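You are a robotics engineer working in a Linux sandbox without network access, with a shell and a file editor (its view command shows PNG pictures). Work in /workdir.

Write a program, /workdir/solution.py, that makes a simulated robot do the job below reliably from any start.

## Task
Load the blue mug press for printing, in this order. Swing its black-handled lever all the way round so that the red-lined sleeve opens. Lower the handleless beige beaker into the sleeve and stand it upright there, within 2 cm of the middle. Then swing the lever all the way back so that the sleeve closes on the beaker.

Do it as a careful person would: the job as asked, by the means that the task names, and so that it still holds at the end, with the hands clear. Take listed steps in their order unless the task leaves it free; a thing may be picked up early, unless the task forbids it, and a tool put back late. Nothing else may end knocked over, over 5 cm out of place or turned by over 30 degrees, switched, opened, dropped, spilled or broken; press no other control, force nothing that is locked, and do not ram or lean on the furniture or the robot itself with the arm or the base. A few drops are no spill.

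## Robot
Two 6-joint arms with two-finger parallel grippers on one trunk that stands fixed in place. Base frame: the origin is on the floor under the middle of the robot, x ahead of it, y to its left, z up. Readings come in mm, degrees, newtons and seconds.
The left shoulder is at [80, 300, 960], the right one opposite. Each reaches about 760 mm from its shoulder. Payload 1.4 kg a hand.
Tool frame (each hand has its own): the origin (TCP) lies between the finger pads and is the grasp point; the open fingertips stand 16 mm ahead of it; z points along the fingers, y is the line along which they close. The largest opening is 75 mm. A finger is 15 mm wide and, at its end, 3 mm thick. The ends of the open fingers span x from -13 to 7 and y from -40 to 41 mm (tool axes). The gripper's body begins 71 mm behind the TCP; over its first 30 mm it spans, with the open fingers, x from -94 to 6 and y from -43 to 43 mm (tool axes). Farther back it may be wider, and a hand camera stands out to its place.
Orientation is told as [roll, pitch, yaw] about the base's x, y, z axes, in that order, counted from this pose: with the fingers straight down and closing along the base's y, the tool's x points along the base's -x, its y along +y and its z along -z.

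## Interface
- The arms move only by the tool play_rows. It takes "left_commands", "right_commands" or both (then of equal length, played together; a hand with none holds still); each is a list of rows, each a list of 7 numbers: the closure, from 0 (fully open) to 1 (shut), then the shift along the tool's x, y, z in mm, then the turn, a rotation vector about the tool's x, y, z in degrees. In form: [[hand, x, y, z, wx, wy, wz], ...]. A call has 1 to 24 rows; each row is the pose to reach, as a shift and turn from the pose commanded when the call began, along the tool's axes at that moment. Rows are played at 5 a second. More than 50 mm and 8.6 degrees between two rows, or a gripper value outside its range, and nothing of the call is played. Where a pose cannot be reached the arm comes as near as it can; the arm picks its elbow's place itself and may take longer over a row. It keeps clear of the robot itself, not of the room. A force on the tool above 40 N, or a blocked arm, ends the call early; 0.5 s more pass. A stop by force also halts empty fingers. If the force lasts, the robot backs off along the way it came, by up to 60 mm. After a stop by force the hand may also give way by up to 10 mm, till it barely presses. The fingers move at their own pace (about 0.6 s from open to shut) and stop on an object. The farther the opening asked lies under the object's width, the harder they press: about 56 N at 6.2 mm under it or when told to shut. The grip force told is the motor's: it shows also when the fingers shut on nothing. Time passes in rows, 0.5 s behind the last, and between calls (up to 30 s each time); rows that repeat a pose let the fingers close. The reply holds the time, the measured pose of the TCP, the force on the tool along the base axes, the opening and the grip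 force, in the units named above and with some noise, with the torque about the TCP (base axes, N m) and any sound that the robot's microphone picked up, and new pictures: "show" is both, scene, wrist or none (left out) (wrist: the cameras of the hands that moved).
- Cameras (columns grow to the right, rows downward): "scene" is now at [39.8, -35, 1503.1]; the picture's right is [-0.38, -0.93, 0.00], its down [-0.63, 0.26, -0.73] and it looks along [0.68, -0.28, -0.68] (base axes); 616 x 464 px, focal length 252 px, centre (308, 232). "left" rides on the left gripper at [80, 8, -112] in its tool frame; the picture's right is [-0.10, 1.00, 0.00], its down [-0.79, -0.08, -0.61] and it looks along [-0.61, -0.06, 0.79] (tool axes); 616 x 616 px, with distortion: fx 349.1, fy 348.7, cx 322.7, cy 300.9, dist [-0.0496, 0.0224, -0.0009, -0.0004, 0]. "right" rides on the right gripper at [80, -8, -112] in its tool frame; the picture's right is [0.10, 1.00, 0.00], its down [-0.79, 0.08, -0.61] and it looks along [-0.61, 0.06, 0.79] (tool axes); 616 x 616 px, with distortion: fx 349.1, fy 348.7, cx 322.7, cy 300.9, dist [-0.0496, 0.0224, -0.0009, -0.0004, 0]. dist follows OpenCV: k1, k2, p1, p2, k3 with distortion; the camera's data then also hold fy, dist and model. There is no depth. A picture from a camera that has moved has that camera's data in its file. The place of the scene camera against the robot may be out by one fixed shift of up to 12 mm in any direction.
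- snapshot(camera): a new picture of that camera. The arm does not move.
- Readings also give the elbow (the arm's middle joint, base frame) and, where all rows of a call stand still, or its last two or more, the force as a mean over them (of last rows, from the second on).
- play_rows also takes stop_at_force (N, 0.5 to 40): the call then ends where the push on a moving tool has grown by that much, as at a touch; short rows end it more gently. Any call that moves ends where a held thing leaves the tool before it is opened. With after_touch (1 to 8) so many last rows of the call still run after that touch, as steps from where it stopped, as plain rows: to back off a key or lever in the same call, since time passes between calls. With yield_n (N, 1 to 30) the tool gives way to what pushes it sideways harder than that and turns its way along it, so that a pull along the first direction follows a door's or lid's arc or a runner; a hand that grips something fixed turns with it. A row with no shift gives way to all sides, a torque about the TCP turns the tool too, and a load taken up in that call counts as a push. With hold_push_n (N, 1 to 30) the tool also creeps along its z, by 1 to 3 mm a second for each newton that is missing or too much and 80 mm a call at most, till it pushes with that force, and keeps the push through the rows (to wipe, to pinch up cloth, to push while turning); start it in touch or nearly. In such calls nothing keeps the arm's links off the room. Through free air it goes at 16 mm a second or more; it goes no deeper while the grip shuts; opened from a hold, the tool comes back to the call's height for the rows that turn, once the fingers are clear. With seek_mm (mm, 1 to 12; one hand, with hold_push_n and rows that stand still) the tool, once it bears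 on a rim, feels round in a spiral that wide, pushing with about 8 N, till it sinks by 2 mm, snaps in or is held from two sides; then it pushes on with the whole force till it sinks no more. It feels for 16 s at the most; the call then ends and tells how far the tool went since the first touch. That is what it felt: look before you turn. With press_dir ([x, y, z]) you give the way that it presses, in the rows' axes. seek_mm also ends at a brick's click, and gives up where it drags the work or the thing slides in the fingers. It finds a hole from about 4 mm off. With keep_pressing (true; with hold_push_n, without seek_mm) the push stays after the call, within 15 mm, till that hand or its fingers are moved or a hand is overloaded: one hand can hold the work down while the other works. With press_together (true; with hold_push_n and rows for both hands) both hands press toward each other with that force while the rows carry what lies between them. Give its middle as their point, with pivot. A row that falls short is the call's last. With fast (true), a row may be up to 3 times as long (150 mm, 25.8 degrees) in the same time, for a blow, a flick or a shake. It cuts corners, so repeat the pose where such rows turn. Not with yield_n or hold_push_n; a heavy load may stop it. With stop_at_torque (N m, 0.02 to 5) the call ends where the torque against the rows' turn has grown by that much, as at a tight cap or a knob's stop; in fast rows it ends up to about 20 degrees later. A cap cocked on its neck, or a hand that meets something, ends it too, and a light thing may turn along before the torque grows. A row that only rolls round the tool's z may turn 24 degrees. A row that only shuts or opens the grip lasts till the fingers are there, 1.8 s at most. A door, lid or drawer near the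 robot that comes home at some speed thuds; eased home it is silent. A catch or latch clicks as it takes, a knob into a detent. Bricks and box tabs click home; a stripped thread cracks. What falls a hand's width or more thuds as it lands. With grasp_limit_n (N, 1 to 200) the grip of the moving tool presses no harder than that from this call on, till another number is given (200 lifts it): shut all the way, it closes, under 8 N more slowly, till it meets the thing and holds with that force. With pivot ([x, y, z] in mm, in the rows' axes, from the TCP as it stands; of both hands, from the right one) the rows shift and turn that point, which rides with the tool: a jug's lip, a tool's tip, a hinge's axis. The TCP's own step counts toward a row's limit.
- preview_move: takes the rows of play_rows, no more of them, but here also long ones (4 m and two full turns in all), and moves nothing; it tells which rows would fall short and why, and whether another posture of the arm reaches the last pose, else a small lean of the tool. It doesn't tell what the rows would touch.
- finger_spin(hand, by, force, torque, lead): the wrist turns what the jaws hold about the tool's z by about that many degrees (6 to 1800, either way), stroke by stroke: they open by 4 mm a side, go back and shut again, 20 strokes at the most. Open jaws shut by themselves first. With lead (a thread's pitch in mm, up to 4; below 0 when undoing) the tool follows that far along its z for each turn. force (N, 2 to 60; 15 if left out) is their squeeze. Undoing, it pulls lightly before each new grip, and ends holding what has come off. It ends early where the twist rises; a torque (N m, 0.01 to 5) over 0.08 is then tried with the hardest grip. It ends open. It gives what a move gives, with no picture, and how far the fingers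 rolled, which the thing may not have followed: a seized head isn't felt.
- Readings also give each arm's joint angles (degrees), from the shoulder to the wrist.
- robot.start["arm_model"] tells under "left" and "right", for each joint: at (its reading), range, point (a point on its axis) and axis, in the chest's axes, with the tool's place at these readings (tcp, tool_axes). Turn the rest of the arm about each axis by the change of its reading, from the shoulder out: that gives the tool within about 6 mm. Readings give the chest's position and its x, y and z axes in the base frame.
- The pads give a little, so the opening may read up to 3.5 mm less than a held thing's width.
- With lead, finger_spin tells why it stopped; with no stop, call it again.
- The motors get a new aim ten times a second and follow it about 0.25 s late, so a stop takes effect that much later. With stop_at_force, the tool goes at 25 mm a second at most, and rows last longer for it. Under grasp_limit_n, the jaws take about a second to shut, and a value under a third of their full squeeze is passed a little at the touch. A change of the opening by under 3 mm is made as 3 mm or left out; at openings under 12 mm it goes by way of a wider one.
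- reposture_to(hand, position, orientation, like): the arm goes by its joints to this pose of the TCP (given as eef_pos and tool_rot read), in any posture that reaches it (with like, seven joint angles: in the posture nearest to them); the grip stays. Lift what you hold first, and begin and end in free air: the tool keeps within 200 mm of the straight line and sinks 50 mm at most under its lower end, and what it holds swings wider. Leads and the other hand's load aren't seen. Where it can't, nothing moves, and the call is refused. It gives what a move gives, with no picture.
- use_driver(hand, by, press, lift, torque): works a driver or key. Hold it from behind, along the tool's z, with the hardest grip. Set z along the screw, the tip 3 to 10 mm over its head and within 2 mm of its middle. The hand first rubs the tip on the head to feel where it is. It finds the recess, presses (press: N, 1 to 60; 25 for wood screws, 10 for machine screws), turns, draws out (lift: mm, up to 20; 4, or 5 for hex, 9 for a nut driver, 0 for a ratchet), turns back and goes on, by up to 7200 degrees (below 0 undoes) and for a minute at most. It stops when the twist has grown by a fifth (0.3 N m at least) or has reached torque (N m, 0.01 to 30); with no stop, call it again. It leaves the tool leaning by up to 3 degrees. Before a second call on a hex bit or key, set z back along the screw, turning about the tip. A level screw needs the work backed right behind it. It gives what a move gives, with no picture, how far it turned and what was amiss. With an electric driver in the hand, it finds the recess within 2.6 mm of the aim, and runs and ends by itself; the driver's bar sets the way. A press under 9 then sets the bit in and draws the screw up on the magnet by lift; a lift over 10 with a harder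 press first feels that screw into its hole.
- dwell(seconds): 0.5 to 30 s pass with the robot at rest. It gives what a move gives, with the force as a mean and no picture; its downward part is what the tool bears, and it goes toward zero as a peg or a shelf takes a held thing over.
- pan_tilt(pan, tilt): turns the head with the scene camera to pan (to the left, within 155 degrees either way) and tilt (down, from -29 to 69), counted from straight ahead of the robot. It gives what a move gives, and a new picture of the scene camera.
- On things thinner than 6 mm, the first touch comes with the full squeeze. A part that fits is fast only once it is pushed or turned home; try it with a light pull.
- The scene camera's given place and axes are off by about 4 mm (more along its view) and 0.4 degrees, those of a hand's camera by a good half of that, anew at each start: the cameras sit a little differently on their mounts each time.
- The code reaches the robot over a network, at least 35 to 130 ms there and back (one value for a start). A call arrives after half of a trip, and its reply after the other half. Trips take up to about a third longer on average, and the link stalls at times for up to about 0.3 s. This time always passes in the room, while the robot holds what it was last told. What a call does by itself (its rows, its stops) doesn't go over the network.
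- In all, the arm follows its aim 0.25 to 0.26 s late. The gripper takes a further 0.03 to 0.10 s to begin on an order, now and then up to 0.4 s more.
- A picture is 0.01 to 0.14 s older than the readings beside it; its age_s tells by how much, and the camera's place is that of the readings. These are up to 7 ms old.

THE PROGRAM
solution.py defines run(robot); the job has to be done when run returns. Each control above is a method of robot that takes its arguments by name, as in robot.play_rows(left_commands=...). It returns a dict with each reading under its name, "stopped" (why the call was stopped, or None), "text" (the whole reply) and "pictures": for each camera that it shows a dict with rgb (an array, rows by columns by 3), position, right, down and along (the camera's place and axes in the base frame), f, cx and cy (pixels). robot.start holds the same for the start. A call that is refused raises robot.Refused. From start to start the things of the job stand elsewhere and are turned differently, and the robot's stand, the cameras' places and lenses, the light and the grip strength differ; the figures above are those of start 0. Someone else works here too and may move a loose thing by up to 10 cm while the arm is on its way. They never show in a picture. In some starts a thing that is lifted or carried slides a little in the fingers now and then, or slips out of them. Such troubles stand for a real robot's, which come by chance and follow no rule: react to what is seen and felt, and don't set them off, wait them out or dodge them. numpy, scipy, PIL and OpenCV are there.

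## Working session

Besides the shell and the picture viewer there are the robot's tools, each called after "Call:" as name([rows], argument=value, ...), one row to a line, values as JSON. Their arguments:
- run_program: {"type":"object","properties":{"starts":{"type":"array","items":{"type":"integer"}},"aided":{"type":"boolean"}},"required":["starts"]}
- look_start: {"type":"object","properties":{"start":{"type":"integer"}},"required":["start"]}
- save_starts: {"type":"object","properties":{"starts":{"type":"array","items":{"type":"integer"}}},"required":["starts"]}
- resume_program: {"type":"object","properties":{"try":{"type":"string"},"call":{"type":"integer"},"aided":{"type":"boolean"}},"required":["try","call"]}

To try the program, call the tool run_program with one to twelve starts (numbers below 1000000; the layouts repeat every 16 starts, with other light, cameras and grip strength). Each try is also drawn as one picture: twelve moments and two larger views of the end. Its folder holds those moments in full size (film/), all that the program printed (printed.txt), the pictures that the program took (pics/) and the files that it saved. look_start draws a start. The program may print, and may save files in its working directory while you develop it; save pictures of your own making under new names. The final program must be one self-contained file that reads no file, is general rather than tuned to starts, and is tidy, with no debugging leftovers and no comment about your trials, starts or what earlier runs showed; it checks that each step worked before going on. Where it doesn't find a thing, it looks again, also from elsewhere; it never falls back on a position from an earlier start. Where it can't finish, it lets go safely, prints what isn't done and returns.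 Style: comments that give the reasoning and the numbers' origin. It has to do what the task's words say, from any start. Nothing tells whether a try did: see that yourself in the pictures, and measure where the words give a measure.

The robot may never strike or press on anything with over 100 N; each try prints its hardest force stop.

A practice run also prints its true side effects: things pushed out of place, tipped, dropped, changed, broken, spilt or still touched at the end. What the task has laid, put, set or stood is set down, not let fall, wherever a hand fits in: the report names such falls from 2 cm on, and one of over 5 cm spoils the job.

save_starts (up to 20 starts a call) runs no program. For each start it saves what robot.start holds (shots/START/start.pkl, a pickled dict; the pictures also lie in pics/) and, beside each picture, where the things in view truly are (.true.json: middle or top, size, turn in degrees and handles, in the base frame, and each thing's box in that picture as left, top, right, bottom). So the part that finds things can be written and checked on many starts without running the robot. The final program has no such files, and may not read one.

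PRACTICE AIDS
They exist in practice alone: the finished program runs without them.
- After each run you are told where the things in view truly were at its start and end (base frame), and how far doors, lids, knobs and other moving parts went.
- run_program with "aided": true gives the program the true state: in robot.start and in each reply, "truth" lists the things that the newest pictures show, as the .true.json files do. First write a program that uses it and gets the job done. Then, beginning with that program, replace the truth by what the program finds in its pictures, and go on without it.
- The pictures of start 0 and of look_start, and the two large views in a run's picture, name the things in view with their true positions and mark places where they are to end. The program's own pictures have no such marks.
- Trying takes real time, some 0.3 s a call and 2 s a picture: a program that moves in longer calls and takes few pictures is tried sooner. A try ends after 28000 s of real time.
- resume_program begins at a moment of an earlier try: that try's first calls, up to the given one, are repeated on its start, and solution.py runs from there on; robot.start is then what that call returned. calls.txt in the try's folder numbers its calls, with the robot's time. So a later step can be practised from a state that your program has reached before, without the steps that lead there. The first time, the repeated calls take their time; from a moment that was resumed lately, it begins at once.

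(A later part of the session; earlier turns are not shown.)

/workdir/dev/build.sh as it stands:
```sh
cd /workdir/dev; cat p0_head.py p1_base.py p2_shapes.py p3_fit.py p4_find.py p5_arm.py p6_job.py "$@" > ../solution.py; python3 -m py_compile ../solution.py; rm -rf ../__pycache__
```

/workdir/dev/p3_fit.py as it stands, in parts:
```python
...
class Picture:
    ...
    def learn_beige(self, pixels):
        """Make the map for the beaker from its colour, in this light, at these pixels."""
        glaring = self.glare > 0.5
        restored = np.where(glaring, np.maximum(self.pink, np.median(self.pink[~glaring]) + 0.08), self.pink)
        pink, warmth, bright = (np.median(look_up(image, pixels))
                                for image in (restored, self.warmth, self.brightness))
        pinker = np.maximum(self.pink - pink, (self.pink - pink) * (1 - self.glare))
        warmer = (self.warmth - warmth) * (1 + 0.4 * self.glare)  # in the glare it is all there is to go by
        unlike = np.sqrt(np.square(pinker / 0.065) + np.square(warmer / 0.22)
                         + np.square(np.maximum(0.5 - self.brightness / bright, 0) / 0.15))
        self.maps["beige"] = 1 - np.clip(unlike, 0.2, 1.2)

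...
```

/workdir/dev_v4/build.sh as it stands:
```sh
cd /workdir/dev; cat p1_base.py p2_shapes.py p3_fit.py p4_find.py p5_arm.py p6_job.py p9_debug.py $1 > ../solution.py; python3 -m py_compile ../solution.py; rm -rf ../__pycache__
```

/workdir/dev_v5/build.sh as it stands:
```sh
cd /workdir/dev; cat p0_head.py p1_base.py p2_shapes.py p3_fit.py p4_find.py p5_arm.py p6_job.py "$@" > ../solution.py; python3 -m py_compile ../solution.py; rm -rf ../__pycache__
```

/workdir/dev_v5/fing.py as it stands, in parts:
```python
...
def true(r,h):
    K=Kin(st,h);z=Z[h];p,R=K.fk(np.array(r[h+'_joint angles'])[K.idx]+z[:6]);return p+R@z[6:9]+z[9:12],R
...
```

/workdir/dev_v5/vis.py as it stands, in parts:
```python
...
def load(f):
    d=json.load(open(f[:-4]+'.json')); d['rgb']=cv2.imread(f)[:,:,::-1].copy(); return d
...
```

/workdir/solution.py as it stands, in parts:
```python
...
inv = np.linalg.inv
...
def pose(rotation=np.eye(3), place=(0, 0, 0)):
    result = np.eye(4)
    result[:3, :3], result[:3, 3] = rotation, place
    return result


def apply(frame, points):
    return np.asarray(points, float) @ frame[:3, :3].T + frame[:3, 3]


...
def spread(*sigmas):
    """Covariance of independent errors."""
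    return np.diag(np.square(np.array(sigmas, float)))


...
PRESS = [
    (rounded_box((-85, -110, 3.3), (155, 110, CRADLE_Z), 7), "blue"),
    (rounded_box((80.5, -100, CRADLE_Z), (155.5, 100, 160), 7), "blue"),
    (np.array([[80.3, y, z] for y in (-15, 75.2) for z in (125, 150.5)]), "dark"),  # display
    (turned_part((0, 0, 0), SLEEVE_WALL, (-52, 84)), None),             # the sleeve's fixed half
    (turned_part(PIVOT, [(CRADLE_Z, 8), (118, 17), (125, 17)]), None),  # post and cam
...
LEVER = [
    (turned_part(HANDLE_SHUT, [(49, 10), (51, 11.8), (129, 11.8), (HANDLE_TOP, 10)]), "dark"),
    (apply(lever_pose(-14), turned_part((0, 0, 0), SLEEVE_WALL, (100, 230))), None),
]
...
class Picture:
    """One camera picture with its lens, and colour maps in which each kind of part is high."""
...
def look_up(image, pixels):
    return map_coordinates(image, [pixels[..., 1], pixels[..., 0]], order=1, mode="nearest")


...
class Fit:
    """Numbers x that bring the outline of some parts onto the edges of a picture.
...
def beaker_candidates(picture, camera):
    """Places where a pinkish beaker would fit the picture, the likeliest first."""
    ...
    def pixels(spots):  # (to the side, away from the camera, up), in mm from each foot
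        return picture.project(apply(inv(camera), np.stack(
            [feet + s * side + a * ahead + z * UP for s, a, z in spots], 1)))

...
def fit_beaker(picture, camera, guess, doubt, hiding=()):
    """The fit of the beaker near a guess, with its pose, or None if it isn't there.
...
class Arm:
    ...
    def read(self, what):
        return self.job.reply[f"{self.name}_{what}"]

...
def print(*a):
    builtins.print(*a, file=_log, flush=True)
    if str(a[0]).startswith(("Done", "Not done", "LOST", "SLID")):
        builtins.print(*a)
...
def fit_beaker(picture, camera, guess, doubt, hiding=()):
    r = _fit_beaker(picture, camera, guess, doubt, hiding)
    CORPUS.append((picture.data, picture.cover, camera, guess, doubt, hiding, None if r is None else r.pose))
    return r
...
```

View /workdir/m1.png

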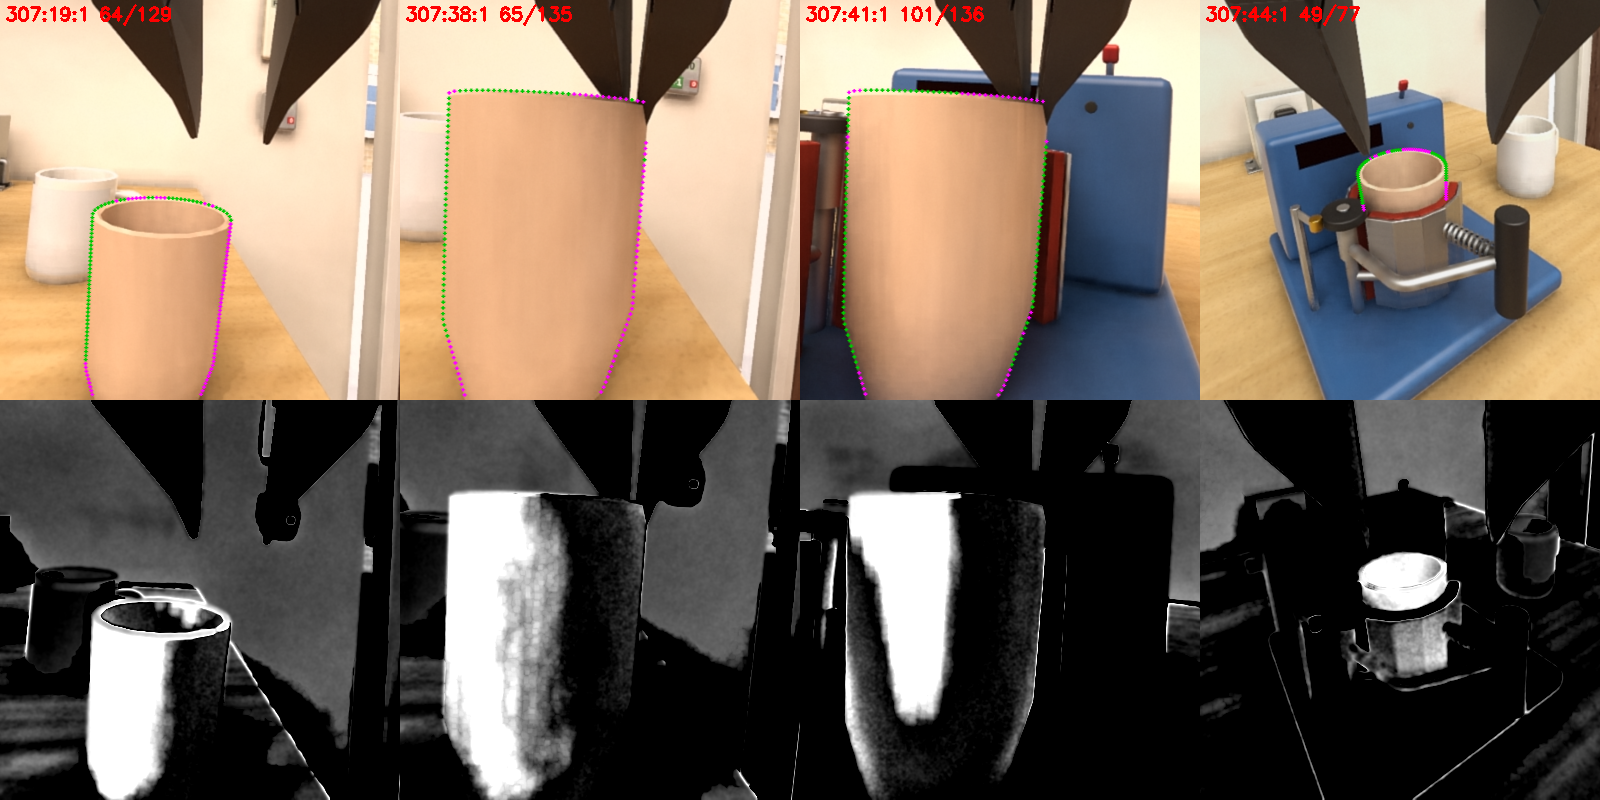

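```bash
cd /workdir; cat > /tmp/nums.py <<'E'
import sys,pickle,numpy as np,glob
exec(open('/workdir/solution.py').read().split("# practice only")[0])
old=Picture.learn_beige
def lb(self,pixels):
    g=look_up(self.glare,pixels)>0.5; p=look_up(self.pink,pixels)
    print(f"   glare {g.mean():.2f} n {len(g)} all {np.median(p):.3f} p85 {np.percentile(p,85):.3f} clear {np.median(p[~g]) if (~g).any() else np.nan:.3f} usual {self.usual_pink:.3f} nonglare {np.median(self.pink[self.glare<.5]):.3f}")
    raise StopIteration
Picture.learn_beige=lb
for run in sys.argv[1:]:
    for i,(data,cover,camera,guess,doubt,hiding,res) in enumerate(pickle.load(open(f'/workdir/runs/{run}/corpus.pkl','rb'))):
        if 'dist' not in data: continue
        p=Picture(data);p.cover=cover
        print(run,i,res is not None,end='')
        try: fit_beaker(p,camera,guess,doubt,hiding); print()
        except StopIteration: pass
E
python3 /tmp/nums.py 033_start307 027_start411 027_start307 | head -70
```

```text
033_start307 12 False   glare 0.91 n 96 all 0.071 p85 0.085 clear 0.098 usual 0.080 nonglare 0.127
033_start307 19 False   glare 0.55 n 96 all 0.160 p85 0.169 clear 0.168 usual 0.088 nonglare 0.165
033_start307 26 False   glare 0.59 n 96 all 0.160 p85 0.168 clear 0.167 usual 0.088 nonglare 0.167
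033_start307 33 True   glare 0.96 n 96 all 0.154 p85 0.168 clear 0.171 usual 0.085 nonglare 0.180
033_start307 34 True   glare 0.36 n 95 all 0.161 p85 0.167 clear 0.164 usual 0.097 nonglare 0.164
033_start307 35 True   glare 0.00 n 96 all 0.165 p85 0.170 clear 0.165 usual 0.104 nonglare 0.162
033_start307 36 True   glare 0.82 n 96 all 0.164 p85 0.169 clear 0.169 usual 0.101 nonglare 0.178
033_start307 37 True   glare 0.16 n 93 all 0.165 p85 0.170 clear 0.166 usual 0.109 nonglare 0.165
033_start307 38 False   glare 0.56 n 96 all 0.160 p85 0.166 clear 0.164 usual 0.101 nonglare 0.165
033_start307 39 False   glare 0.56 n 96 all 0.160 p85 0.166 clear 0.164 usual 0.101 nonglare 0.165
033_start307 40 True   glare 0.41 n 96 all 0.160 p85 0.166 clear 0.163 usual 0.088 nonglare 0.160
033_start307 41 True   glare 0.51 n 93 all 0.161 p85 0.168 clear 0.167 usual 0.112 nonglare 0.167
033_start307 42 True   glare 0.41 n 94 all 0.162 p85 0.169 clear 0.167 usual 0.118 nonglare 0.168
033_start307 43 True   glare 0.49 n 96 all 0.164 p85 0.171 clear 0.170 usual 0.087 nonglare 0.115
033_start307 44 True   glare 0.21 n 19 all 0.113 p85 0.126 clear 0.115 usual 0.028 nonglare 0.035
027_start411 12 True   glare 0.53 n 96 all 0.170 p85 0.190 clear 0.183 usual 0.091 nonglare 0.121
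027_start411 13 True   glare 0.48 n 96 all 0.172 p85 0.180 clear 0.175 usual 0.097 nonglare 0.117
027_start411 14 False   glare 0.75 n 96 all 0.155 p85 0.179 clear 0.179 usual 0.092 nonglare 0.131
027_start411 15 False   glare 0.72 n 96 all 0.167 p85 0.183 clear 0.183 usual 0.094 nonglare 0.129
027_start411 22 True   glare 0.00 n 86 all 0.100 p85 0.107 clear 0.100 usual 0.021 nonglare 0.024
027_start411 23 True   glare 0.00 n 73 all 0.104 p85 0.110 clear 0.104 usual 0.022 nonglare 0.025
027_start411 24 True   glare 0.00 n 96 all 0.109 p85 0.119 clear 0.109 usual 0.025 nonglare 0.028
027_start411 25 True   glare 0.00 n 96 all 0.106 p85 0.112 clear 0.106 usual 0.035 nonglare 0.042
027_start411 26 True   glare 0.00 n 96 all 0.106 p85 0.113 clear 0.106 usual 0.033 nonglare 0.041
027_start411 27 False   glare 0.00 n 73 all 0.108 p85 0.117 clear 0.108 usual 0.042 nonglare 0.060
027_start411 34 False   glare 0.68 n 96 all 0.164 p85 0.191 clear 0.191 usual 0.070 nonglare 0.125
027_start411 41 True   glare 0.65 n 96 all 0.167 p85 0.195 clear 0.193 usual 0.082 nonglare 0.123
027_start411 42 False   glare 0.88 n 96 all 0.139 p85 0.172 clear 0.173 usual 0.088 nonglare 0.127
027_start411 49 True   glare 0.65 n 96 all 0.171 p85 0.192 clear 0.191 usual 0.083 nonglare 0.123
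027_start411 50 True   glare 0.56 n 95 all 0.169 p85 0.179 clear 0.175 usual 0.096 nonglare 0.116
027_start411 51 False   glare 0.75 n 95 all 0.152 p85 0.178 clear 0.177 usual 0.094 nonglare 0.126
027_start411 52 False   glare 0.66 n 94 all 0.165 p85 0.180 clear 0.179 usual 0.096 nonglare 0.122
027_start411 59 False   glare 0.69 n 96 all 0.164 p85 0.192 clear 0.191 usual 0.074 nonglare 0.125
027_start411 66 False   glare 0.71 n 96 all 0.165 p85 0.191 clear 0.191 usual 0.069 nonglare 0.125
027_start411 73 True   glare 0.62 n 96 all 0.169 p85 0.189 clear 0.188 usual 0.089 nonglare 0.120
027_start411 74 True   glare 0.67 n 96 all 0.164 p85 0.178 clear 0.177 usual 0.094 nonglare 0.122
027_start411 75 True   glare 0.56 n 94 all 0.168 p85 0.180 clear 0.175 usual 0.099 nonglare 0.121
027_start411 76 True   glare 0.37 n 94 all 0.188 p85 0.209 clear 0.197 usual 0.109 nonglare 0.136
027_start411 77 True   glare 0.27 n 93 all 0.179 p85 0.203 clear 0.186 usual 0.112 nonglare 0.133
027_start411 78 False   glare 0.46 n 92 all 0.179 p85 0.199 clear 0.193 usual 0.110 nonglare 0.133
027_start411 85 False   glare 0.68 n 96 all 0.162 p85 0.194 clear 0.194 usual 0.069 nonglare 0.125
027_start411 92 True   glare 0.49 n 96 all 0.173 p85 0.195 clear 0.187 usual 0.093 nonglare 0.112
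027_start411 93 False   glare 0.78 n 96 all 0.150 p85 0.178 clear 0.178 usual 0.089 nonglare 0.128
027_start307 12 True   glare 0.49 n 96 all 0.166 p85 0.172 clear 0.171 usual 0.081 nonglare 0.130
027_start307 13 True   glare 0.36 n 95 all 0.167 p85 0.173 clear 0.170 usual 0.085 nonglare 0.137
027_start307 14 True   glare 0.30 n 96 all 0.167 p85 0.175 clear 0.171 usual 0.088 nonglare 0.139
027_start307 15 True   glare 0.00 n 94 all 0.174 p85 0.181 clear 0.174 usual 0.096 nonglare 0.167
027_start307 16 True   glare 0.22 n 96 all 0.169 p85 0.176 clear 0.171 usual 0.095 nonglare 0.166
027_start307 17 True   glare 0.00 n 92 all 0.174 p85 0.180 clear 0.174 usual 0.098 nonglare 0.165
027_start307 18 True   glare 0.36 n 96 all 0.156 p85 0.162 clear 0.159 usual 0.087 nonglare 0.105
027_start307 19 True   glare 0.50 n 96 all 0.164 p85 0.169 clear 0.167 usual 0.089 nonglare 0.168
027_start307 20 True   glare 0.08 n 93 all 0.163 p85 0.170 clear 0.164 usual 0.123 nonglare 0.165
027_start307 21 True   glare 0.15 n 95 all 0.163 p85 0.169 clear 0.165 usual 0.123 nonglare 0.166
027_start307 22 True   glare 0.28 n 96 all 0.166 p85 0.172 clear 0.169 usual 0.088 nonglare 0.110
027_start307 23 False   glare 0.26 n 19 all 0.113 p85 0.126 clear 0.118 usual 0.028 nonglare 0.035
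027_start307 24 False   glare 0.32 n 19 all 0.107 p85 0.123 clear 0.118 usual 0.029 nonglare 0.038
027_start307 25 False   glare 0.20 n 20 all 0.109 p85 0.132 clear 0.114 usual 0.028 nonglare 0.035
027_start307 32 True   glare 0.02 n 96 all 0.162 p85 0.170 clear 0.162 usual 0.092 nonglare 0.156
027_start307 33 True   glare 0.29 n 92 all 0.160 p85 0.168 clear 0.165 usual 0.102 nonglare 0.165
027_start307 34 True   glare 0.00 n 96 all 0.165 p85 0.169 clear 0.165 usual 0.115 nonglare 0.161
027_start307 35 True   glare 0.42 n 96 all 0.162 p85 0.168 clear 0.166 usual 0.113 nonglare 0.165
027_start307 36 True   glare 0.28 n 93 all 0.163 p85 0.168 clear 0.166 usual 0.115 nonglare 0.163
027_start307 37 True   glare 0.53 n 93 all 0.157 p85 0.167 clear 0.165 usual 0.103 nonglare 0.162
027_start307 38 True   glare 0.11 n 94 all 0.160 p85 0.168 clear 0.161 usual 0.099 nonglare 0.157
027_start307 39 True   glare 0.48 n 96 all 0.162 p85 0.169 clear 0.167 usual 0.087 nonglare 0.111
027_start307 40 True   glare 0.15 n 20 all 0.112 p85 0.132 clear 0.115 usual 0.028 nonglare 0.035
```

```bash
cd /workdir; cp solution.py /tmp/sol_A.py; python3 - <<'E'
s=open('/workdir/dev/p3_fit.py').read()
old=s[s.index("        glaring = self.glare > 0.5\n"):s.index("        pinker = np.maximum(self.pink - pink")]
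new='''        pinks, warmths, brights, glares = (look_up(image, pixels) for image in
                                           (self.pink, self.warmth, self.brightness, self.glare))
        warmth, bright, clear = np.median(warmths), np.median(brights), glares < 0.5
        pink = np.median(pinks[clear]) if clear.sum() >= 4 else max(np.median(pinks), self.usual_pink + 0.08)
'''
open('/workdir/dev/p3_fit.py','w').write(s.replace(old,new))
E
sh dev/build.sh; cp solution.py /tmp/sol_B.py; nproc
for v in /tmp/sol_A.py /tmp/sol_B.py; do echo $v; OMP_NUM_THREADS=1 timeout 280 python3 dev/corp.py $v 1,1.2 '0[23][73]_*' | grep hand; done
```

```text
2
/tmp/sol_A.py
027_start307 hand n= 23 was  20 | g1.0:  23 share 0.82 dev 0.5/3.1 | g1.2:  19 share 0.78 dev 1.1/6.5 |
027_start405 hand n= 12 was  12 | g1.0:  12 share 0.88 dev 0.1/0.1 | g1.2:  10 share 0.79 dev 1.2/8.2 |
027_start409 hand n= 11 was  11 | g1.0:  11 share 0.90 dev 0.0/0.1 | g1.2:  11 share 0.90 dev 0.1/0.4 |
027_start411 hand n= 28 was  16 | g1.0:  27 share 0.86 dev 2.0/3.7 | g1.2:  27 share 0.82 dev 0.8/2.4 |
027_start413 hand n= 12 was  12 | g1.0:  12 share 0.89 dev 0.0/0.1 | g1.2:  12 share 0.87 dev 0.1/0.2 |
027_start415 hand n= 11 was  11 | g1.0:  11 share 0.87 dev 0.0/0.1 | g1.2:  11 share 0.87 dev 0.0/0.0 |
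033_start307 hand n= 15 was  10 | g1.0:  10 share 0.81 dev 0.0/0.0 | g1.2:  14 share 0.72 dev 0.3/2.0 |
033_start411 hand n= 26 was  25 | g1.0:  25 share 0.90 dev 0.0/0.0 | g1.2:  25 share 0.88 dev 0.5/3.1 |
033_start519 hand n= 11 was  11 | g1.0:  11 share 0.87 dev 0.0/0.0 | g1.2:  11 share 0.86 dev 0.1/0.3 |
033_start575 hand n= 11 was  11 | g1.0:  11 share 0.91 dev 0.0/0.0 | g1.2:  11 share 0.90 dev 0.1/0.3 |
033_start584 hand n= 12 was  11 | g1.0:  11 share 0.91 dev 0.0/0.0 | g1.2:  11 share 0.91 dev 0.0/0.0 |
033_start593 hand n= 12 was  11 | g1.0:  11 share 0.90 dev 0.0/0.0 | g1.2:  11 share 0.90 dev 0.0/0.0 |
/tmp/sol_B.py
027_start307 hand n= 23 was  20 | g1.0:  23 share 0.83 dev 0.5/3.1 | g1.2:  21 share 0.84 dev 0.4/3.4 |
027_start405 hand n= 12 was  12 | g1.0:  12 share 0.88 dev 0.0/0.1 | g1.2:  12 share 0.87 dev 0.2/0.6 |
027_start409 hand n= 11 was  11 | g1.0:  11 share 0.90 dev 0.0/0.1 | g1.2:  11 share 0.89 dev 0.1/0.4 |
027_start411 hand n= 28 was  16 | g1.0:  27 share 0.86 dev 2.0/3.7 | g1.2:  12 share 0.77 dev 0.8/2.4 |
027_start413 hand n= 12 was  12 | g1.0:  12 share 0.89 dev 0.0/0.1 | g1.2:  12 share 0.87 dev 0.1/0.2 |
027_start415 hand n= 11 was  11 | g1.0:  11 share 0.87 dev 0.0/0.1 | g1.2:  11 share 0.87 dev 0.0/0.0 |
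033_start307 hand n= 15 was  10 | g1.0:  14 share 0.86 dev 0.1/0.2 | g1.2:  14 share 0.82 dev 0.3/2.0 |
033_start411 hand n= 26 was  25 | g1.0:  25 share 0.90 dev 0.0/0.1 | g1.2:  22 share 0.88 dev 0.3/3.4 |
033_start519 hand n= 11 was  11 | g1.0:  11 share 0.87 dev 0.0/0.0 | g1.2:  11 share 0.87 dev 0.1/0.3 |
033_start575 hand n= 11 was  11 | g1.0:  11 share 0.91 dev 0.0/0.0 | g1.2:  11 share 0.90 dev 0.1/0.3 |
033_start584 hand n= 12 was  11 | g1.0:  11 share 0.91 dev 0.0/0.1 | g1.2:  11 share 0.90 dev 0.0/0.1 |
033_start593 hand n= 12 was  11 | g1.0:  11 share 0.90 dev 0.0/0.0 | g1.2:  11 share 0.90 dev 0.0/0.0 |
```

```bash
cd /workdir; python3 - <<'E'
s=open('/workdir/dev/p3_fit.py').read()
old=s[s.index("        pinks, warmths, brights, glares"):s.index("        pinker = np.maximum(self.pink - pink")]
new='''        warmth, bright = (np.median(look_up(image, pixels)) for image in (self.warmth, self.brightness))
        clear = look_up(self.glare, pixels) < 0.5
        if clear.sum() >= 4:
            pink = np.median(look_up(self.pink, pixels[clear]))
        else:  # all of it glares, so go by the room's shaded parts
            pink = np.median(self.pink[self.glare < 0.5]) + 0.08
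'''
open('/workdir/dev/p3_fit.py','w').write(s.replace(old,new))
E
sh dev/build.sh; cp solution.py /tmp/sol_C.py
OMP_NUM_THREADS=1 timeout 560 python3 dev/corp.py /tmp/sol_C.py 1,1.2 '0[23][73]_*'
```

```text
027_start307 hand n= 23 was  20 | g1.0:  23 share 0.83 dev 0.5/3.1 | g1.2:  22 share 0.80 dev 0.9/6.5 |
027_start307 head n= 18 was   5 | g1.0:   5 share 0.91 dev 0.0/0.0 | g1.2:   5 share 0.95 dev 0.1/0.3 |
027_start405 hand n= 12 was  12 | g1.0:  12 share 0.88 dev 0.0/0.1 | g1.2:  12 share 0.84 dev 0.9/8.2 |
027_start405 head n= 12 was   2 | g1.0:   2 share 0.90 dev 0.0/0.0 | g1.2:   2 share 0.98 dev 0.5/0.7 |
027_start409 hand n= 11 was  11 | g1.0:  11 share 0.90 dev 0.0/0.1 | g1.2:  11 share 0.89 dev 0.1/0.4 |
027_start409 head n= 12 was   2 | g1.0:   2 share 0.82 dev 0.0/0.0 | g1.2:   2 share 0.77 dev 0.3/0.5 |
027_start411 hand n= 28 was  16 | g1.0:  27 share 0.86 dev 2.0/3.7 | g1.2:  27 share 0.82 dev 0.8/2.4 |
027_start411 head n= 66 was  11 | g1.0:  11 share 0.79 dev 0.0/0.0 | g1.2:  11 share 0.72 dev 2.3/3.1 |
027_start413 hand n= 12 was  12 | g1.0:  12 share 0.89 dev 0.0/0.1 | g1.2:  12 share 0.87 dev 0.1/0.2 |
027_start413 head n= 12 was   2 | g1.0:   2 share 0.78 dev 0.0/0.0 | g1.2:   2 share 0.78 dev 0.0/0.0 |
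027_start415 hand n= 11 was  11 | g1.0:  11 share 0.87 dev 0.0/0.1 | g1.2:  11 share 0.87 dev 0.0/0.0 |
027_start415 head n= 12 was   2 | g1.0:   2 share 0.89 dev 0.0/0.0 | g1.2:   2 share 0.89 dev 0.0/0.0 |
033_start307 hand n= 15 was  10 | g1.0:  14 share 0.86 dev 0.1/0.2 | g1.2:  14 share 0.75 dev 0.3/2.0 |
033_start307 head n= 30 was   5 | g1.0:   5 share 0.72 dev 0.0/0.0 | g1.2:   5 share 0.79 dev 0.5/0.7 |
033_start411 hand n= 26 was  25 | g1.0:  25 share 0.90 dev 0.0/0.1 | g1.2:  25 share 0.88 dev 0.5/3.1 |
033_start411 head n= 30 was   5 | g1.0:   5 share 0.77 dev 0.0/0.0 | g1.2:   5 share 0.75 dev 1.3/1.9 |
033_start519 hand n= 11 was  11 | g1.0:  11 share 0.87 dev 0.0/0.0 | g1.2:  11 share 0.87 dev 0.1/0.3 |
033_start519 head n= 12 was   2 | g1.0:   2 share 0.91 dev 0.0/0.0 | g1.2:   2 share 0.89 dev 0.3/0.3 |
033_start575 hand n= 11 was  11 | g1.0:  11 share 0.91 dev 0.0/0.0 | g1.2:  11 share 0.90 dev 0.1/0.3 |
033_start575 head n= 12 was   2 | g1.0:   2 share 0.90 dev 0.0/0.0 | g1.2:   2 share 0.99 dev 0.3/0.5 |
033_start584 hand n= 12 was  11 | g1.0:  11 share 0.91 dev 0.0/0.1 | g1.2:  11 share 0.90 dev 0.0/0.1 |
033_start584 head n= 18 was   3 | g1.0:   3 share 0.71 dev 0.0/0.0 | g1.2:   3 share 0.71 dev 0.0/0.0 |
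033_start593 hand n= 12 was  11 | g1.0:  11 share 0.90 dev 0.0/0.0 | g1.2:  11 share 0.90 dev 0.0/0.0 |
033_start593 head n= 18 was   3 | g1.0:   3 share 0.75 dev 0.0/0.0 | g1.2:   3 share 0.75 dev 0.2/0.4 |
```

```bash
cd /workdir; cat dev/heads.py; ls shots | wc -l; OMP_NUM_THREADS=1 timeout 560 python3 dev/heads.py solution.py 2>&1 | tail -30
```

```text
import sys,pickle,glob,json,numpy as np
from multiprocessing import Pool
src=sys.argv[1]; gains=[float(g) for g in sys.argv[2].split(',')]
exec(open(src).read().split("# practice only")[0])
def one(d):
    s=pickle.load(open(d+'/start.pkl','rb')); data=s['pictures']['scene']
    T=json.load(open(d+'/pics/000_scene.true.json'))
    T=T if isinstance(T,list) else T['things']
    b=[t for t in T if 'beaker' in t['name']]
    rgb=data['rgb']; ceil=np.percentile(rgb[...,0],99.8)
    p=Picture(data)
    info=dict(start=d.split('/')[-1],ceil=ceil,med=np.median(rgb[...,0]))
    if not b: return info
    c=np.array(b[0].get('centre',b[0].get('middle')))
    px=p.project(apply(inv(p.stated_pose),[c]))[0].astype(int)
    patch=rgb[px[1]-8:px[1]+8,px[0]-6:px[0]+6,0]
    info['beaker']=np.percentile(patch,[50,90])
    key='/tmp/press_%s.pkl'%info['start']
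    try: press=pickle.load(open(key,'rb'))
    except Exception:
        press=find_press(p); pickle.dump(press,open(key,'wb'))
    info['press']=press is not None
    if press is None: return info
    info['err']=[]
    for g in gains:
        dd=dict(data); dd['rgb']=np.clip(rgb*g,0,255).astype(np.uint8); q=Picture(dd)
        f=find_beaker(q,inv(press)@q.stated_pose,PRESS+LEVER)
        info['err'].append(np.nan if f is None else norm(apply(press@f,[0,0,53])-c))
    return info
if __name__=='__main__':
    with Pool(2) as P: R=P.map(one,sorted(glob.glob('/workdir/shots/*')))
    R=[r for r in R if 'beaker' in r]
    R.sort(key=lambda r:-r['beaker'][1])
    print(len(R),'press not found',[r['start'] for r in R if not r['press']])
    for r in R[:8]+R[-4:]: print(r['start'],r['ceil'],r['med'],r['beaker'],np.round(r.get('err',[]),0))
    R=[r for r in R if r['press']]
    for k,g in enumerate(gains):
        e=np.array([r['err'][k] for r in R])
        print('gain',g,'none',[r['start'] for r in R if np.isnan(r['err'][k])],'wrong',[(r['start'],round(r['err'][k])) for r in R if r['err'][k]>25],'mean',np.nanmean(np.where(e>25,np.nan,e)).round(1))
116
Traceback (most recent call last):
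  File "/workdir/dev/heads.py", line 3, in <module>
    src=sys.argv[1]; gains=[float(g) for g in sys.argv[2].split(',')]
                                              ~~~~~~~~^^^
IndexError: list index out of range
```

```bash
cd /workdir; cat dev/p0_head.py dev/p1_base.py dev/p2_shapes.py dev/p5_arm.py; grep -n -i "debug\|truth\|pickle\|open(" solution.py; awk 'length>110' solution.py; python3 -m pyflakes solution.py 2>&1 | head
```

```text
"""Load the mug press: open its sleeve, stand the beaker in it, and close it again.

The cameras give no depth and the hands are not where the motors read them, so
every pose comes from fitting known outlines to pictures: the press is the
landmark for the hands, and lever and beaker are measured against the hand that
takes them.  The beaker is wider than the gripper opens and is carried by its wall.
"""
from collections import namedtuple

import cv2
import numpy as np
from scipy.ndimage import map_coordinates
from scipy.spatial.transform import Rotation

# ---------------------------------------------------------------------------
# Poses: 4 x 4 matrices, in mm and degrees
# ---------------------------------------------------------------------------

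inv = np.linalg.inv
norm = np.linalg.norm
UP = np.array([0.0, 0.0, 1.0])
FINGERS_DOWN = np.diag([-1.0, 1.0, -1.0])  # tool axes at roll = pitch = yaw = 0


def turn(rotvec):
    return cv2.Rodrigues(np.radians(np.asarray(rotvec, float)))[0]


def turn_vector(rotation):
    return Rotation.from_matrix(rotation).as_rotvec(degrees=True)


def pose(rotation=np.eye(3), place=(0, 0, 0)):
    result = np.eye(4)
    result[:3, :3], result[:3, 3] = rotation, place
    return result


def apply(frame, points):
    return np.asarray(points, float) @ frame[:3, :3].T + frame[:3, 3]


def nudged(frame, change):
    """The frame turned about its own origin by change[:3], then shifted by change[3:]."""
    return pose(turn(change[:3]) @ frame[:3, :3], frame[:3, 3] + change[3:])


def shifted(frame, shift):
    return pose(frame[:3, :3], frame[:3, 3] + shift)


def change_between(first, second):
    """The change that nudges the first frame into the second."""
    return np.r_[turn_vector(second[:3, :3] @ first[:3, :3].T), second[:3, 3] - first[:3, 3]]


def heading(azimuth):
    return np.array([np.cos(np.radians(azimuth)), np.sin(np.radians(azimuth)), 0.0])


def azimuth_of(direction):
    return np.degrees(np.arctan2(direction[1], direction[0]))


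def hand_axes(azimuth, tilt):
    """Fingers raised by tilt from straight down toward the azimuth, closing level."""
    return turn([0, 0, azimuth]) @ turn([0, -tilt, 0]) @ FINGERS_DOWN


def lean(frame):
    """Angle between the frame's z and the vertical."""
    return np.degrees(np.arccos(np.clip(frame[2, 2], -1, 1)))


def spread(*sigmas):
    """Covariance of independent errors."""
    return np.diag(np.square(np.array(sigmas, float)))


# ---------------------------------------------------------------------------
# Shapes.  Each part is convex and given as a cloud of surface points, so that
# its outline in a picture is the hull of their projections.  The dimensions
# were measured by fitting these shapes to close pictures from many sides.
#
# The press frame, in which the whole job is planned, has its origin on the
# bench under the middle of the sleeve, x toward the press's back and z up.
# ---------------------------------------------------------------------------

CRADLE_Z = 24.0              # the sleeve's floor is the top of the base plate
SLEEVE_TOP = 112.0
PIVOT = np.array([-8.0, 64.0, 0.0])        # upright axis of lever and jaw
HANDLE_SHUT = np.array([-98.5, -22.5, 0.0])
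HANDLE_RADIUS = 12.0
HANDLE_TOP = 131.0
LEVER_TRAVEL = 58.0          # clockwise, seen from above, from shut to open

BEAKER_HEIGHT = 106.0
BEAKER_RADIUS = 38.7         # at the rim: too wide for the 75 mm gripper
BEAKER_WALL = 4.0


def rounded_box(low, high, radius):
    steps = np.radians(np.linspace(0, 90, 7))
    octant = np.array([[np.cos(a) * np.cos(b), np.sin(a) * np.cos(b), np.sin(b)]
                       for a in steps for b in steps])
    middle, half = np.add(high, low) / 2, np.subtract(high, low) / 2 - radius
    return np.vstack([middle + (2 * np.array(corner) - 1) * (half + radius * octant)
                      for corner in np.ndindex(2, 2, 2)])


def turned_part(axis, profile, arc=(0, 360)):
    """Solid of revolution about an upright axis, from (height, radius) pairs."""
    ring = np.array([heading(a) for a in range(*arc, 6)])
    return np.vstack([np.add(axis, (0, 0, z)) + r * ring for z, r in profile])


def lever_pose(opened):
    """Pose of the lever in the press frame, opened by so many degrees."""
    rotation = turn([0, 0, -opened])
    return pose(rotation, PIVOT - rotation @ PIVOT)


def floor_at(places):
    """Height of what a beaker stands on there: the press's base plate, or the bench."""
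    return CRADLE_Z * ((np.abs(places[..., 1]) < 115) & (places[..., 0] > -90))


def placed(frame, parts, colours=True):
    return [(apply(frame, points), colour if colours else None) for points, colour in parts]


# A part is (points, colour); parts whose colour is None only hide others.
SLEEVE_WALL = [(z, r) for z in (CRADLE_Z, SLEEVE_TOP) for r in (44, 54)]
PRESS = [
    (rounded_box((-85, -110, 3.3), (155, 110, CRADLE_Z), 7), "blue"),
    (rounded_box((80.5, -100, CRADLE_Z), (155.5, 100, 160), 7), "blue"),
    (np.array([[80.3, y, z] for y in (-15, 75.2) for z in (125, 150.5)]), "dark"),  # display
    (turned_part((0, 0, 0), SLEEVE_WALL, (-52, 84)), None),             # the sleeve's fixed half
    (turned_part(PIVOT, [(CRADLE_Z, 8), (118, 17), (125, 17)]), None),  # post and cam
]
# The sleeve's front half, the jaw, swings with the lever; the two halves make
# one circle when the lever is 14 degrees short of shut.
LEVER = [
    (turned_part(HANDLE_SHUT, [(49, 10), (51, 11.8), (129, 11.8), (HANDLE_TOP, 10)]), "dark"),
    (apply(lever_pose(-14), turned_part((0, 0, 0), SLEEVE_WALL, (100, 230))), None),
]
BEAKER = [(turned_part((0, 0, 0), [(0, 27), (27, 35.5), (BEAKER_HEIGHT, BEAKER_RADIUS)]), "beige")]


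def hand_parts(opening):
    """Fingers, body and camera of a gripper in tool axes, as things that hide the view."""
    blade = np.array([[6, 0, 16], [6, 3, 16], [-5, 0, 16], [-5, 3, 16], [-60, 0, -38],
                      [6, 0, -60], [6, 31, -60], [-70, 0, -60], [-70, 31, -60]], float)
    fingers = [(blade + [0, opening / 2, 0]) * [1, side, 1] for side in (-1, 1)]
    body = rounded_box((-94, -45, -100), (8, 45, -58), 1)
    return [(points, None) for points in fingers + [body]]


# ---------------------------------------------------------------------------
# The arms
# ---------------------------------------------------------------------------

class Trouble(Exception):
    """A step that didn't work, and can't be made to."""


Measurement = namedtuple("Measurement", "joints terms error noise")
SCATTER = spread(0.15, 0.15, 0.15, 0.6, 0.6, 0.6)  # of the hand's error, from picture to picture


class Arm:
    """One arm, moved to true poses in the press frame.

    The hand truly lies some degrees and up to 2 cm from where the motors read
    it.  Every hand picture that shows the press measures that error, and a
    Gaussian process carries the measurements over to other postures.
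    """

    def __init__(self, job, name):
        self.job, self.name = job, name
        self.side = 1 if name == "left" else -1
        start = job.robot.start
        model = start["arm_model"][name]
        self.used = [i for i, (low, high) in enumerate(model["range"]) if low < high]
        chest = pose(np.array(start["chest axes"]).T, start["chest position"])
        self.rest, self.limits, axes, points = (
            np.array(model[key], float)[self.used] for key in ("at", "range", "axis", "point"))
        self.axes = (axes / norm(axes, axis=1)[:, None]) @ chest[:3, :3].T
        self.points = apply(chest, points)
        self.rest_tool = chest @ pose(
            Rotation.from_matrix(np.array(model["tool_axes"]).T).as_matrix(), model["tcp"])
        self.command = self.reading()
        self.closure = 0.0
        self.parked = False
        self.mount = inv(self.command) @ Picture(start["pictures"][name]).stated_pose
        self.loaded = False
        self.measured = []

    # Readings ---------------------------------------------------------------

    def read(self, what):
        return self.job.reply[f"{self.name}_{what}"]

    def reading(self):
        rotation = Rotation.from_euler("xyz", self.read("tool_rot"), degrees=True).as_matrix()
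        return pose(rotation @ FINGERS_DOWN, self.read("eef_pos"))

    def joints(self):
        return np.array(self.read("joint angles"), float)[self.used]

    # Kinematics -------------------------------------------------------------

    def chain(self, joints):
        """The tool's pose in the base frame, and its change per degree of each joint."""
        frame, axes, points = np.eye(4), [], []
        for axis, point, angle in zip(self.axes, self.points, joints - self.rest):
            axes.append(frame[:3, :3] @ axis)
            points.append(apply(frame, point))
            rotation = turn(axis * angle)
            frame = frame @ pose(rotation, point - rotation @ point)
        tool = frame @ self.rest_tool
        return tool, np.c_[axes, np.radians(np.cross(axes, tool[:3, 3] - points))].T

    def solve(self, target, spare=4.0):
        """Joints for a pose in the base frame, and whether they reach it with degrees to spare."""
        low, high = self.limits[:, 0] + spare, self.limits[:, 1] - spare
        low[2] += 3 * spare  # the elbow is straight at about 13 degrees
        joints = self.rest + [0, 0, 0, -30, 0, 0]
        weights = np.array([3.5] * 3 + [1] * 3)  # a degree moves the wrist by 3.5 mm
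        for _ in range(40):
            tool, slopes = self.chain(joints)
            miss, slopes = weights * change_between(tool, target), weights[:, None] * slopes
            if norm(miss) < 0.1:
                break
            step = np.linalg.solve(slopes.T @ slopes + 0.01 * np.eye(6), slopes.T @ miss)
            joints, before = np.clip(joints + step * min(1, 25 / np.abs(step).max()), low, high), joints
            if norm(joints - before) < 0.01:
                break
        return joints, norm(miss) < 0.5

    # Where the hand truly is ------------------------------------------------

    def error_terms(self, joints):
        """What one standard deviation of each steady cause adds to the error."""
        tool, slopes = self.chain(joints)
        zero = np.zeros((3, 3))
        return np.c_[slopes * [1, 1, 1, 1.5, 1.5, 4],    # joint zeros, the wrist's the worst
                     np.r_[zero, 10 * np.eye(3)],        # the head camera's placing of the press
                     np.r_[0.4 * np.eye(3), zero],
                     np.r_[zero, 4 * tool[:3, :3]],      # a shift in the hand
                     self.loaded * np.diag([0.5, 0.5, 0.2, 1.5, 1.5, 4])]  # bending under the beaker

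    def error(self, joints, measured=None):
        """Mean and covariance of the nudge from the read pose to the true one."""
        def kernel(a, b):
            apart = np.sum(np.square(a.joints - b.joints))
            return (a.terms @ b.terms.T
                    + np.exp(-apart / (2 * 40 ** 2)) * spread(0.4, 0.4, 0.4, 2, 2, 2)     # sag
                    + np.exp(-apart / (2 * 8 ** 2)) * spread(0.25, 0.25, 0.25, 1, 1, 1))  # play

        measured = self.measured if measured is None else measured
        here = Measurement(joints, self.error_terms(joints), None, None)
        mean, covariance = np.zeros(6), kernel(here, here)
        if measured:
            among = np.block([[kernel(a, b) + (a.noise if a is b else 0) for b in measured]
                              for a in measured])
            across = np.hstack([kernel(here, b) for b in measured])
            gain = np.linalg.solve(among, across.T).T
            mean = gain @ np.concatenate([m.error for m in measured])
            covariance = covariance - gain @ across.T
        return mean, covariance + SCATTER

    def tool(self):
        """The true pose of the tool in the press frame."""
        return inv(self.job.press) @ nudged(self.reading(), self.error(self.joints())[0])

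    def aim(self, target):
        """What the motors read when the tool truly is at a pose in the press frame."""
        wanted = motors = self.job.press @ target
        for _ in range(2):
            motors = nudged(wanted, -self.error(self.solve(motors)[0])[0])
        return motors

    def reaches(self, target, elbow=25):
        """Whether the tool gets there with the elbow at least so bent: a straight arm wavers."""
        joints, reached = self.solve(self.aim(target))
        return reached and joints[2] >= elbow

    def bearing(self, place):
        """Azimuth of a place in the press frame, seen from this arm's shoulder."""
        return azimuth_of(place - apply(inv(self.job.press), self.points[0]))

    def look(self, parts):
        """A hand picture and its camera's pose in the press frame.

        Where enough of the parts (known, in the press frame) is in view, they
        correct that pose and what is known of the arm's error.
        """
        picture = Picture(self.job.robot.snapshot(camera=self.name)["pictures"][self.name])
        picture.cover = [points for points, _ in placed(inv(self.mount), hand_parts(self.read("grip_width")))]
        joints, reading = self.joints(), picture.stated_pose @ inv(self.mount)

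        def camera_at(error):
            return inv(self.job.press) @ nudged(reading, error) @ self.mount

        picture.camera, picture.located = camera_at(self.error(joints)[0]), False
        # If the press is in full view but not where earlier pictures put it, start afresh.
        for measured, least in ((self.measured, 22), ([], 60)):
            mean, covariance = self.error(joints, measured)
            fit = Fit(picture, parts, camera_at, mean, covariance)
            if fit.agree >= least and fit.share > (0.6 if measured and fit.agree >= 45 else 0.72):
                noise = inv(fit.information + inv(spread(5, 5, 5, 30, 30, 30)))
                alone = fit.x + noise @ np.linalg.solve(covariance, fit.x - mean)  # the prior taken out again
                latest = Measurement(joints, self.error_terms(joints), alone, noise + SCATTER)
                self.measured = measured + [latest]
                picture.camera, picture.located = camera_at(fit.x), True
            if picture.located or not measured or fit.seen < 70:
                return picture
        return picture

    # Moving -----------------------------------------------------------------

    def play(self, poses, **options):
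        """Command poses (base frame), one a row.  False if the robot stopped short."""
        self.parked = False
        for first in range(0, len(poses), 24):
            part = poses[first:first + 24]
            steps = [inv(self.command) @ target for target in part]
            rows = [np.r_[self.closure, step[:3, 3], turn_vector(step[:3, :3])].tolist() for step in steps]
            reply = self.job.reply = self.job.robot.play_rows(**{f"{self.name}_commands": rows}, **options)
            self.command = part[-1]
            if reply["stopped"] or any("out of reach" in key for key in reply):
                self.command = self.reading()  # the robot has given up the rest of the command
                return False
        return True

    def ease(self, poses, rest, **options):
        """Play a way, which starts at the present command, with its last two rows spread over five.

        A hard stop throws the hand 2 cm across the joints' play, unseen by the
        motors, and it takes a second to sink back.
        """
        if len(poses) > 2:
            first, middle, last = poses[-3:]
            poses = poses[:-2] + [nudged(first, 0.75 * change_between(first, middle))] + [
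                nudged(middle, share * change_between(middle, last)) for share in (0.3, 0.7, 0.9, 1)]
        return self.play(poses[1:] + poses[-1:] * rest, **options)

    def glide(self, goals, step=40.0, rest=1, **options):
        """Straight lines through poses in the base frame, step mm or 7 degrees a row at most."""
        poses = [self.command]
        for goal in goals:
            start, change = poses[-1], change_between(poses[-1], goal)
            count = int(max(norm(change[3:]) / step, norm(change[:3]) / min(7, step / 2))) + 1
            poses += [nudged(start, change * (i + 1) / count) for i in range(count)]
        return self.ease(poses, rest, **options)

    def move(self, *targets, **options):
        return self.glide([self.aim(target) for target in targets], **options)

    def travel(self, motors):
        """A long way in free air.  Even turns of the joints stay in reach throughout."""
        start, end = self.solve(self.command, 0)[0], self.solve(motors)[0]
        for count in range(int(np.abs(end - start).max() / 8) + 1, 80):
            way = np.linspace(start, end, count + 1)[1:]
            poses = [self.command] + [self.chain(joints)[0] for joints in way]
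            changes = np.array([change_between(a, b) for a, b in zip(poses, poses[1:])])
            if norm(changes[:, 3:], axis=1).max() < 42 and norm(changes[:, :3], axis=1).max() < 7.5:
                break
        return self.ease(poses, 5)

    def shift(self, change, **options):
        """Move by a change in the base frame's axes, whatever the hand now lags behind."""
        return self.glide([nudged(self.command, change)], **options)

    def lag(self):
        """How far the command lies beyond the hand: friction and a load make up to 2 cm.

        The arm pushes with about 1 N for each mm that it is held back, so no
        more than 28 mm of this is ever made up for.
        """
        lag = change_between(self.reading(), self.command)
        return lag * min(1, 28 / (norm(lag[3:]) + 0.1), 6 / (norm(lag[:3]) + 0.1))

    def follow(self, *targets, **options):
        """Move through targets, with the command as far beyond each as it is beyond the hand now."""
        return self.glide([nudged(self.aim(target), self.lag()) for target in targets], **options)

    def approach(self, target, gains, within=2.5, step=8.0):
        """Move by these shares of what the readings say is still to go.

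        The lag changes sides with the way of the joints, so shares under 1
        keep the hand from overshooting.
        """
        motors = self.aim(target)
        for gain in gains:
            miss = change_between(self.reading(), motors)
            if norm(miss[3:]) < within and norm(miss[:3]) < 0.6 * within:
                break
            if not self.glide([nudged(nudged(self.reading(), gain * miss), self.lag())], step=step):
                return False
        return True

    def set_opening(self, opening):
        """The opening (mm) that the fingers go to with the next rows."""
        self.loaded = False
        self.closure = 1 - opening / 75

    def grip(self, opening, **options):
        self.set_opening(opening)
        self.play([self.command] * 4, **options)
        return self.read("grip_width")
python3.13: No module named pyflakes
```

```bash
cd /workdir; OMP_NUM_THREADS=1 timeout 560 python3 dev/heads.py solution.py 1 2>&1 | tail -30; sed -n '/def learn_beige/,/maps\["beige"\]/p' solution.py; cp -r dev dev_v6 2>/dev/null; md5sum solution.py; wc -l solution.py
```

```text
116 press not found []
519 255.0 170.0 [253. 255.] [6.]
575 255.0 163.0 [234. 250.] [13.]
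580 255.0 147.0 [239. 246.] [7.]
532 252.0 141.0 [237. 243.] [8.]
4 255.0 155.0 [237. 242.] [7.]
591 255.0 147.0 [217.  238.8] [1.]
576 251.0 141.0 [224. 236.] [13.]
545 255.0 169.0 [215.5 235. ] [nan]
536 200.0 104.0 [144.  151.9] [nan]
593 214.0 109.0 [126. 141.] [nan]
1 207.0 104.0 [115. 139.] [nan]
584 207.0 101.0 [129. 138.] [nan]
gain 1.0 none ['545', '552', '529', '577', '513', '561', '554', '568', '520', '504', '8', '536', '593', '1', '584'] wrong [] mean 10.4
    def learn_beige(self, pixels):
        """Make the map for the beaker from its colour, in this light, at these pixels."""
        warmth, bright = (np.median(look_up(image, pixels)) for image in (self.warmth, self.brightness))
        clear = look_up(self.glare, pixels) < 0.5
        if clear.sum() >= 4:
            pink = np.median(look_up(self.pink, pixels[clear]))
        else:  # all of it glares, so go by the room's shaded parts
            pink = np.median(self.pink[self.glare < 0.5]) + 0.08
        pinker = np.maximum(self.pink - pink, (self.pink - pink) * (1 - self.glare))
        warmer = (self.warmth - warmth) * (1 + 0.4 * self.glare)  # in the glare it is all there is to go by
        unlike = np.sqrt(np.square(pinker / 0.065) + np.square(warmer / 0.22)
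                         + np.square(np.maximum(0.5 - self.brightness / bright, 0) / 0.15))
        self.maps["beige"] = 1 - np.clip(unlike, 0.2, 1.2)
af2579101e654925cd514769f2830b79  solution.py
1243 solution.py
```

```bash
cd /workdir; python3 - <<'E'
import cv2,numpy as np
ims=[cv2.imread(f'shots/{s}/pics/000_scene.png') for s in (554,538)]
cv2.imwrite('m1.png',cv2.resize(np.hstack(ims),None,fx=1.3,fy=1.3))
E
```

```text
(no output)
```

View /workdir/m1.png

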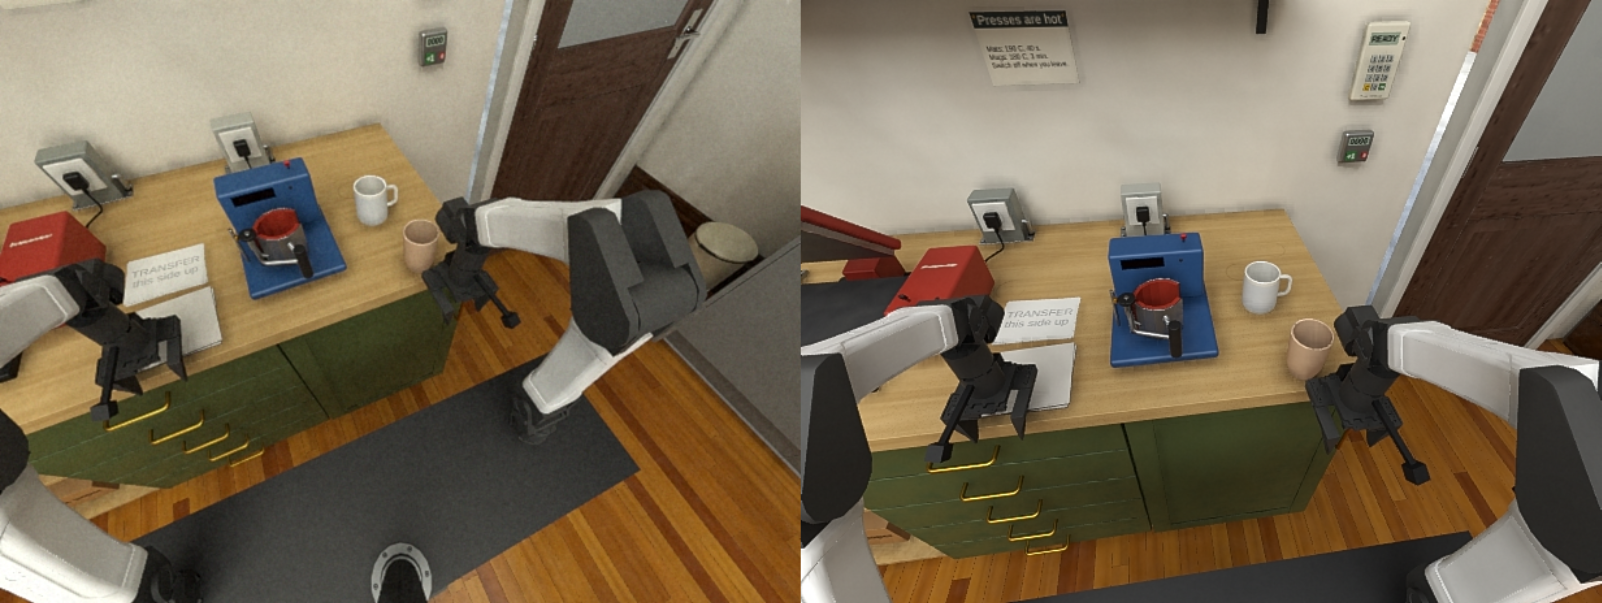

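```bash
cd /workdir; cat > /tmp/h554.py <<'E'
import sys,pickle,json,numpy as np
exec(open(sys.argv[1]).read())
s=pickle.load(open('/workdir/shots/554/start.pkl','rb')); p=Picture(s['pictures']['scene'])
press=pickle.load(open('/tmp/press_554.pkl','rb')); cam=inv(press)@p.stated_pose
T=json.load(open('/workdir/shots/554/pics/000_scene.true.json')); T=T if isinstance(T,list) else T['things']
b=[t for t in T if 'beaker' in t['name']][0]; print('true',apply(inv(press),b.get('centre',b.get('middle'))))
old=Fit.__init__
def init(self,*a): old(self,*a); print('   fit',self.agree,self.seen,self.x.round(1))
Fit.__init__=init
for foot in beaker_candidates(p,cam):
    print(foot); f=fit_beaker(p,cam,pose(place=foot),spread(.3,.3,6,6,2),PRESS+LEVER); print('  ',f and getattr(f,'pinker',None))
E
python3 /tmp/h554.py solution.py; python3 /tmp/h554.py dev/solution_025.py
```

```text
true [-137.62488128 -270.88610474   53.37372587]
[-146. -272.    0.]
   fit 28 57 [ 0.  -0.  10.2 -3.8  1. ]
   None
[ -98. -290.    0.]
   fit 22 56 [ 0.   0.  -3.4 -0.7 -0.2]
   None
[-92. 136.   0.]
   fit 10 66 [ 0.   0.  -0.7  3.1 -0. ]
   None
[  -8. -140.    0.]
   fit 19 56 [-0.  -0.   2.   0.   0.2]
   None
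true [-137.62488128 -270.88610474   53.37372587]
[-146. -272.    0.]
   fit 28 57 [ 0.  -0.  10.2 -3.8  1. ]
   None
[ -98. -290.    0.]
   fit 22 56 [ 0.   0.  -3.4 -0.7 -0.2]
   None
[-92. 136.   0.]
   None
[  -8. -140.    0.]
   None
```

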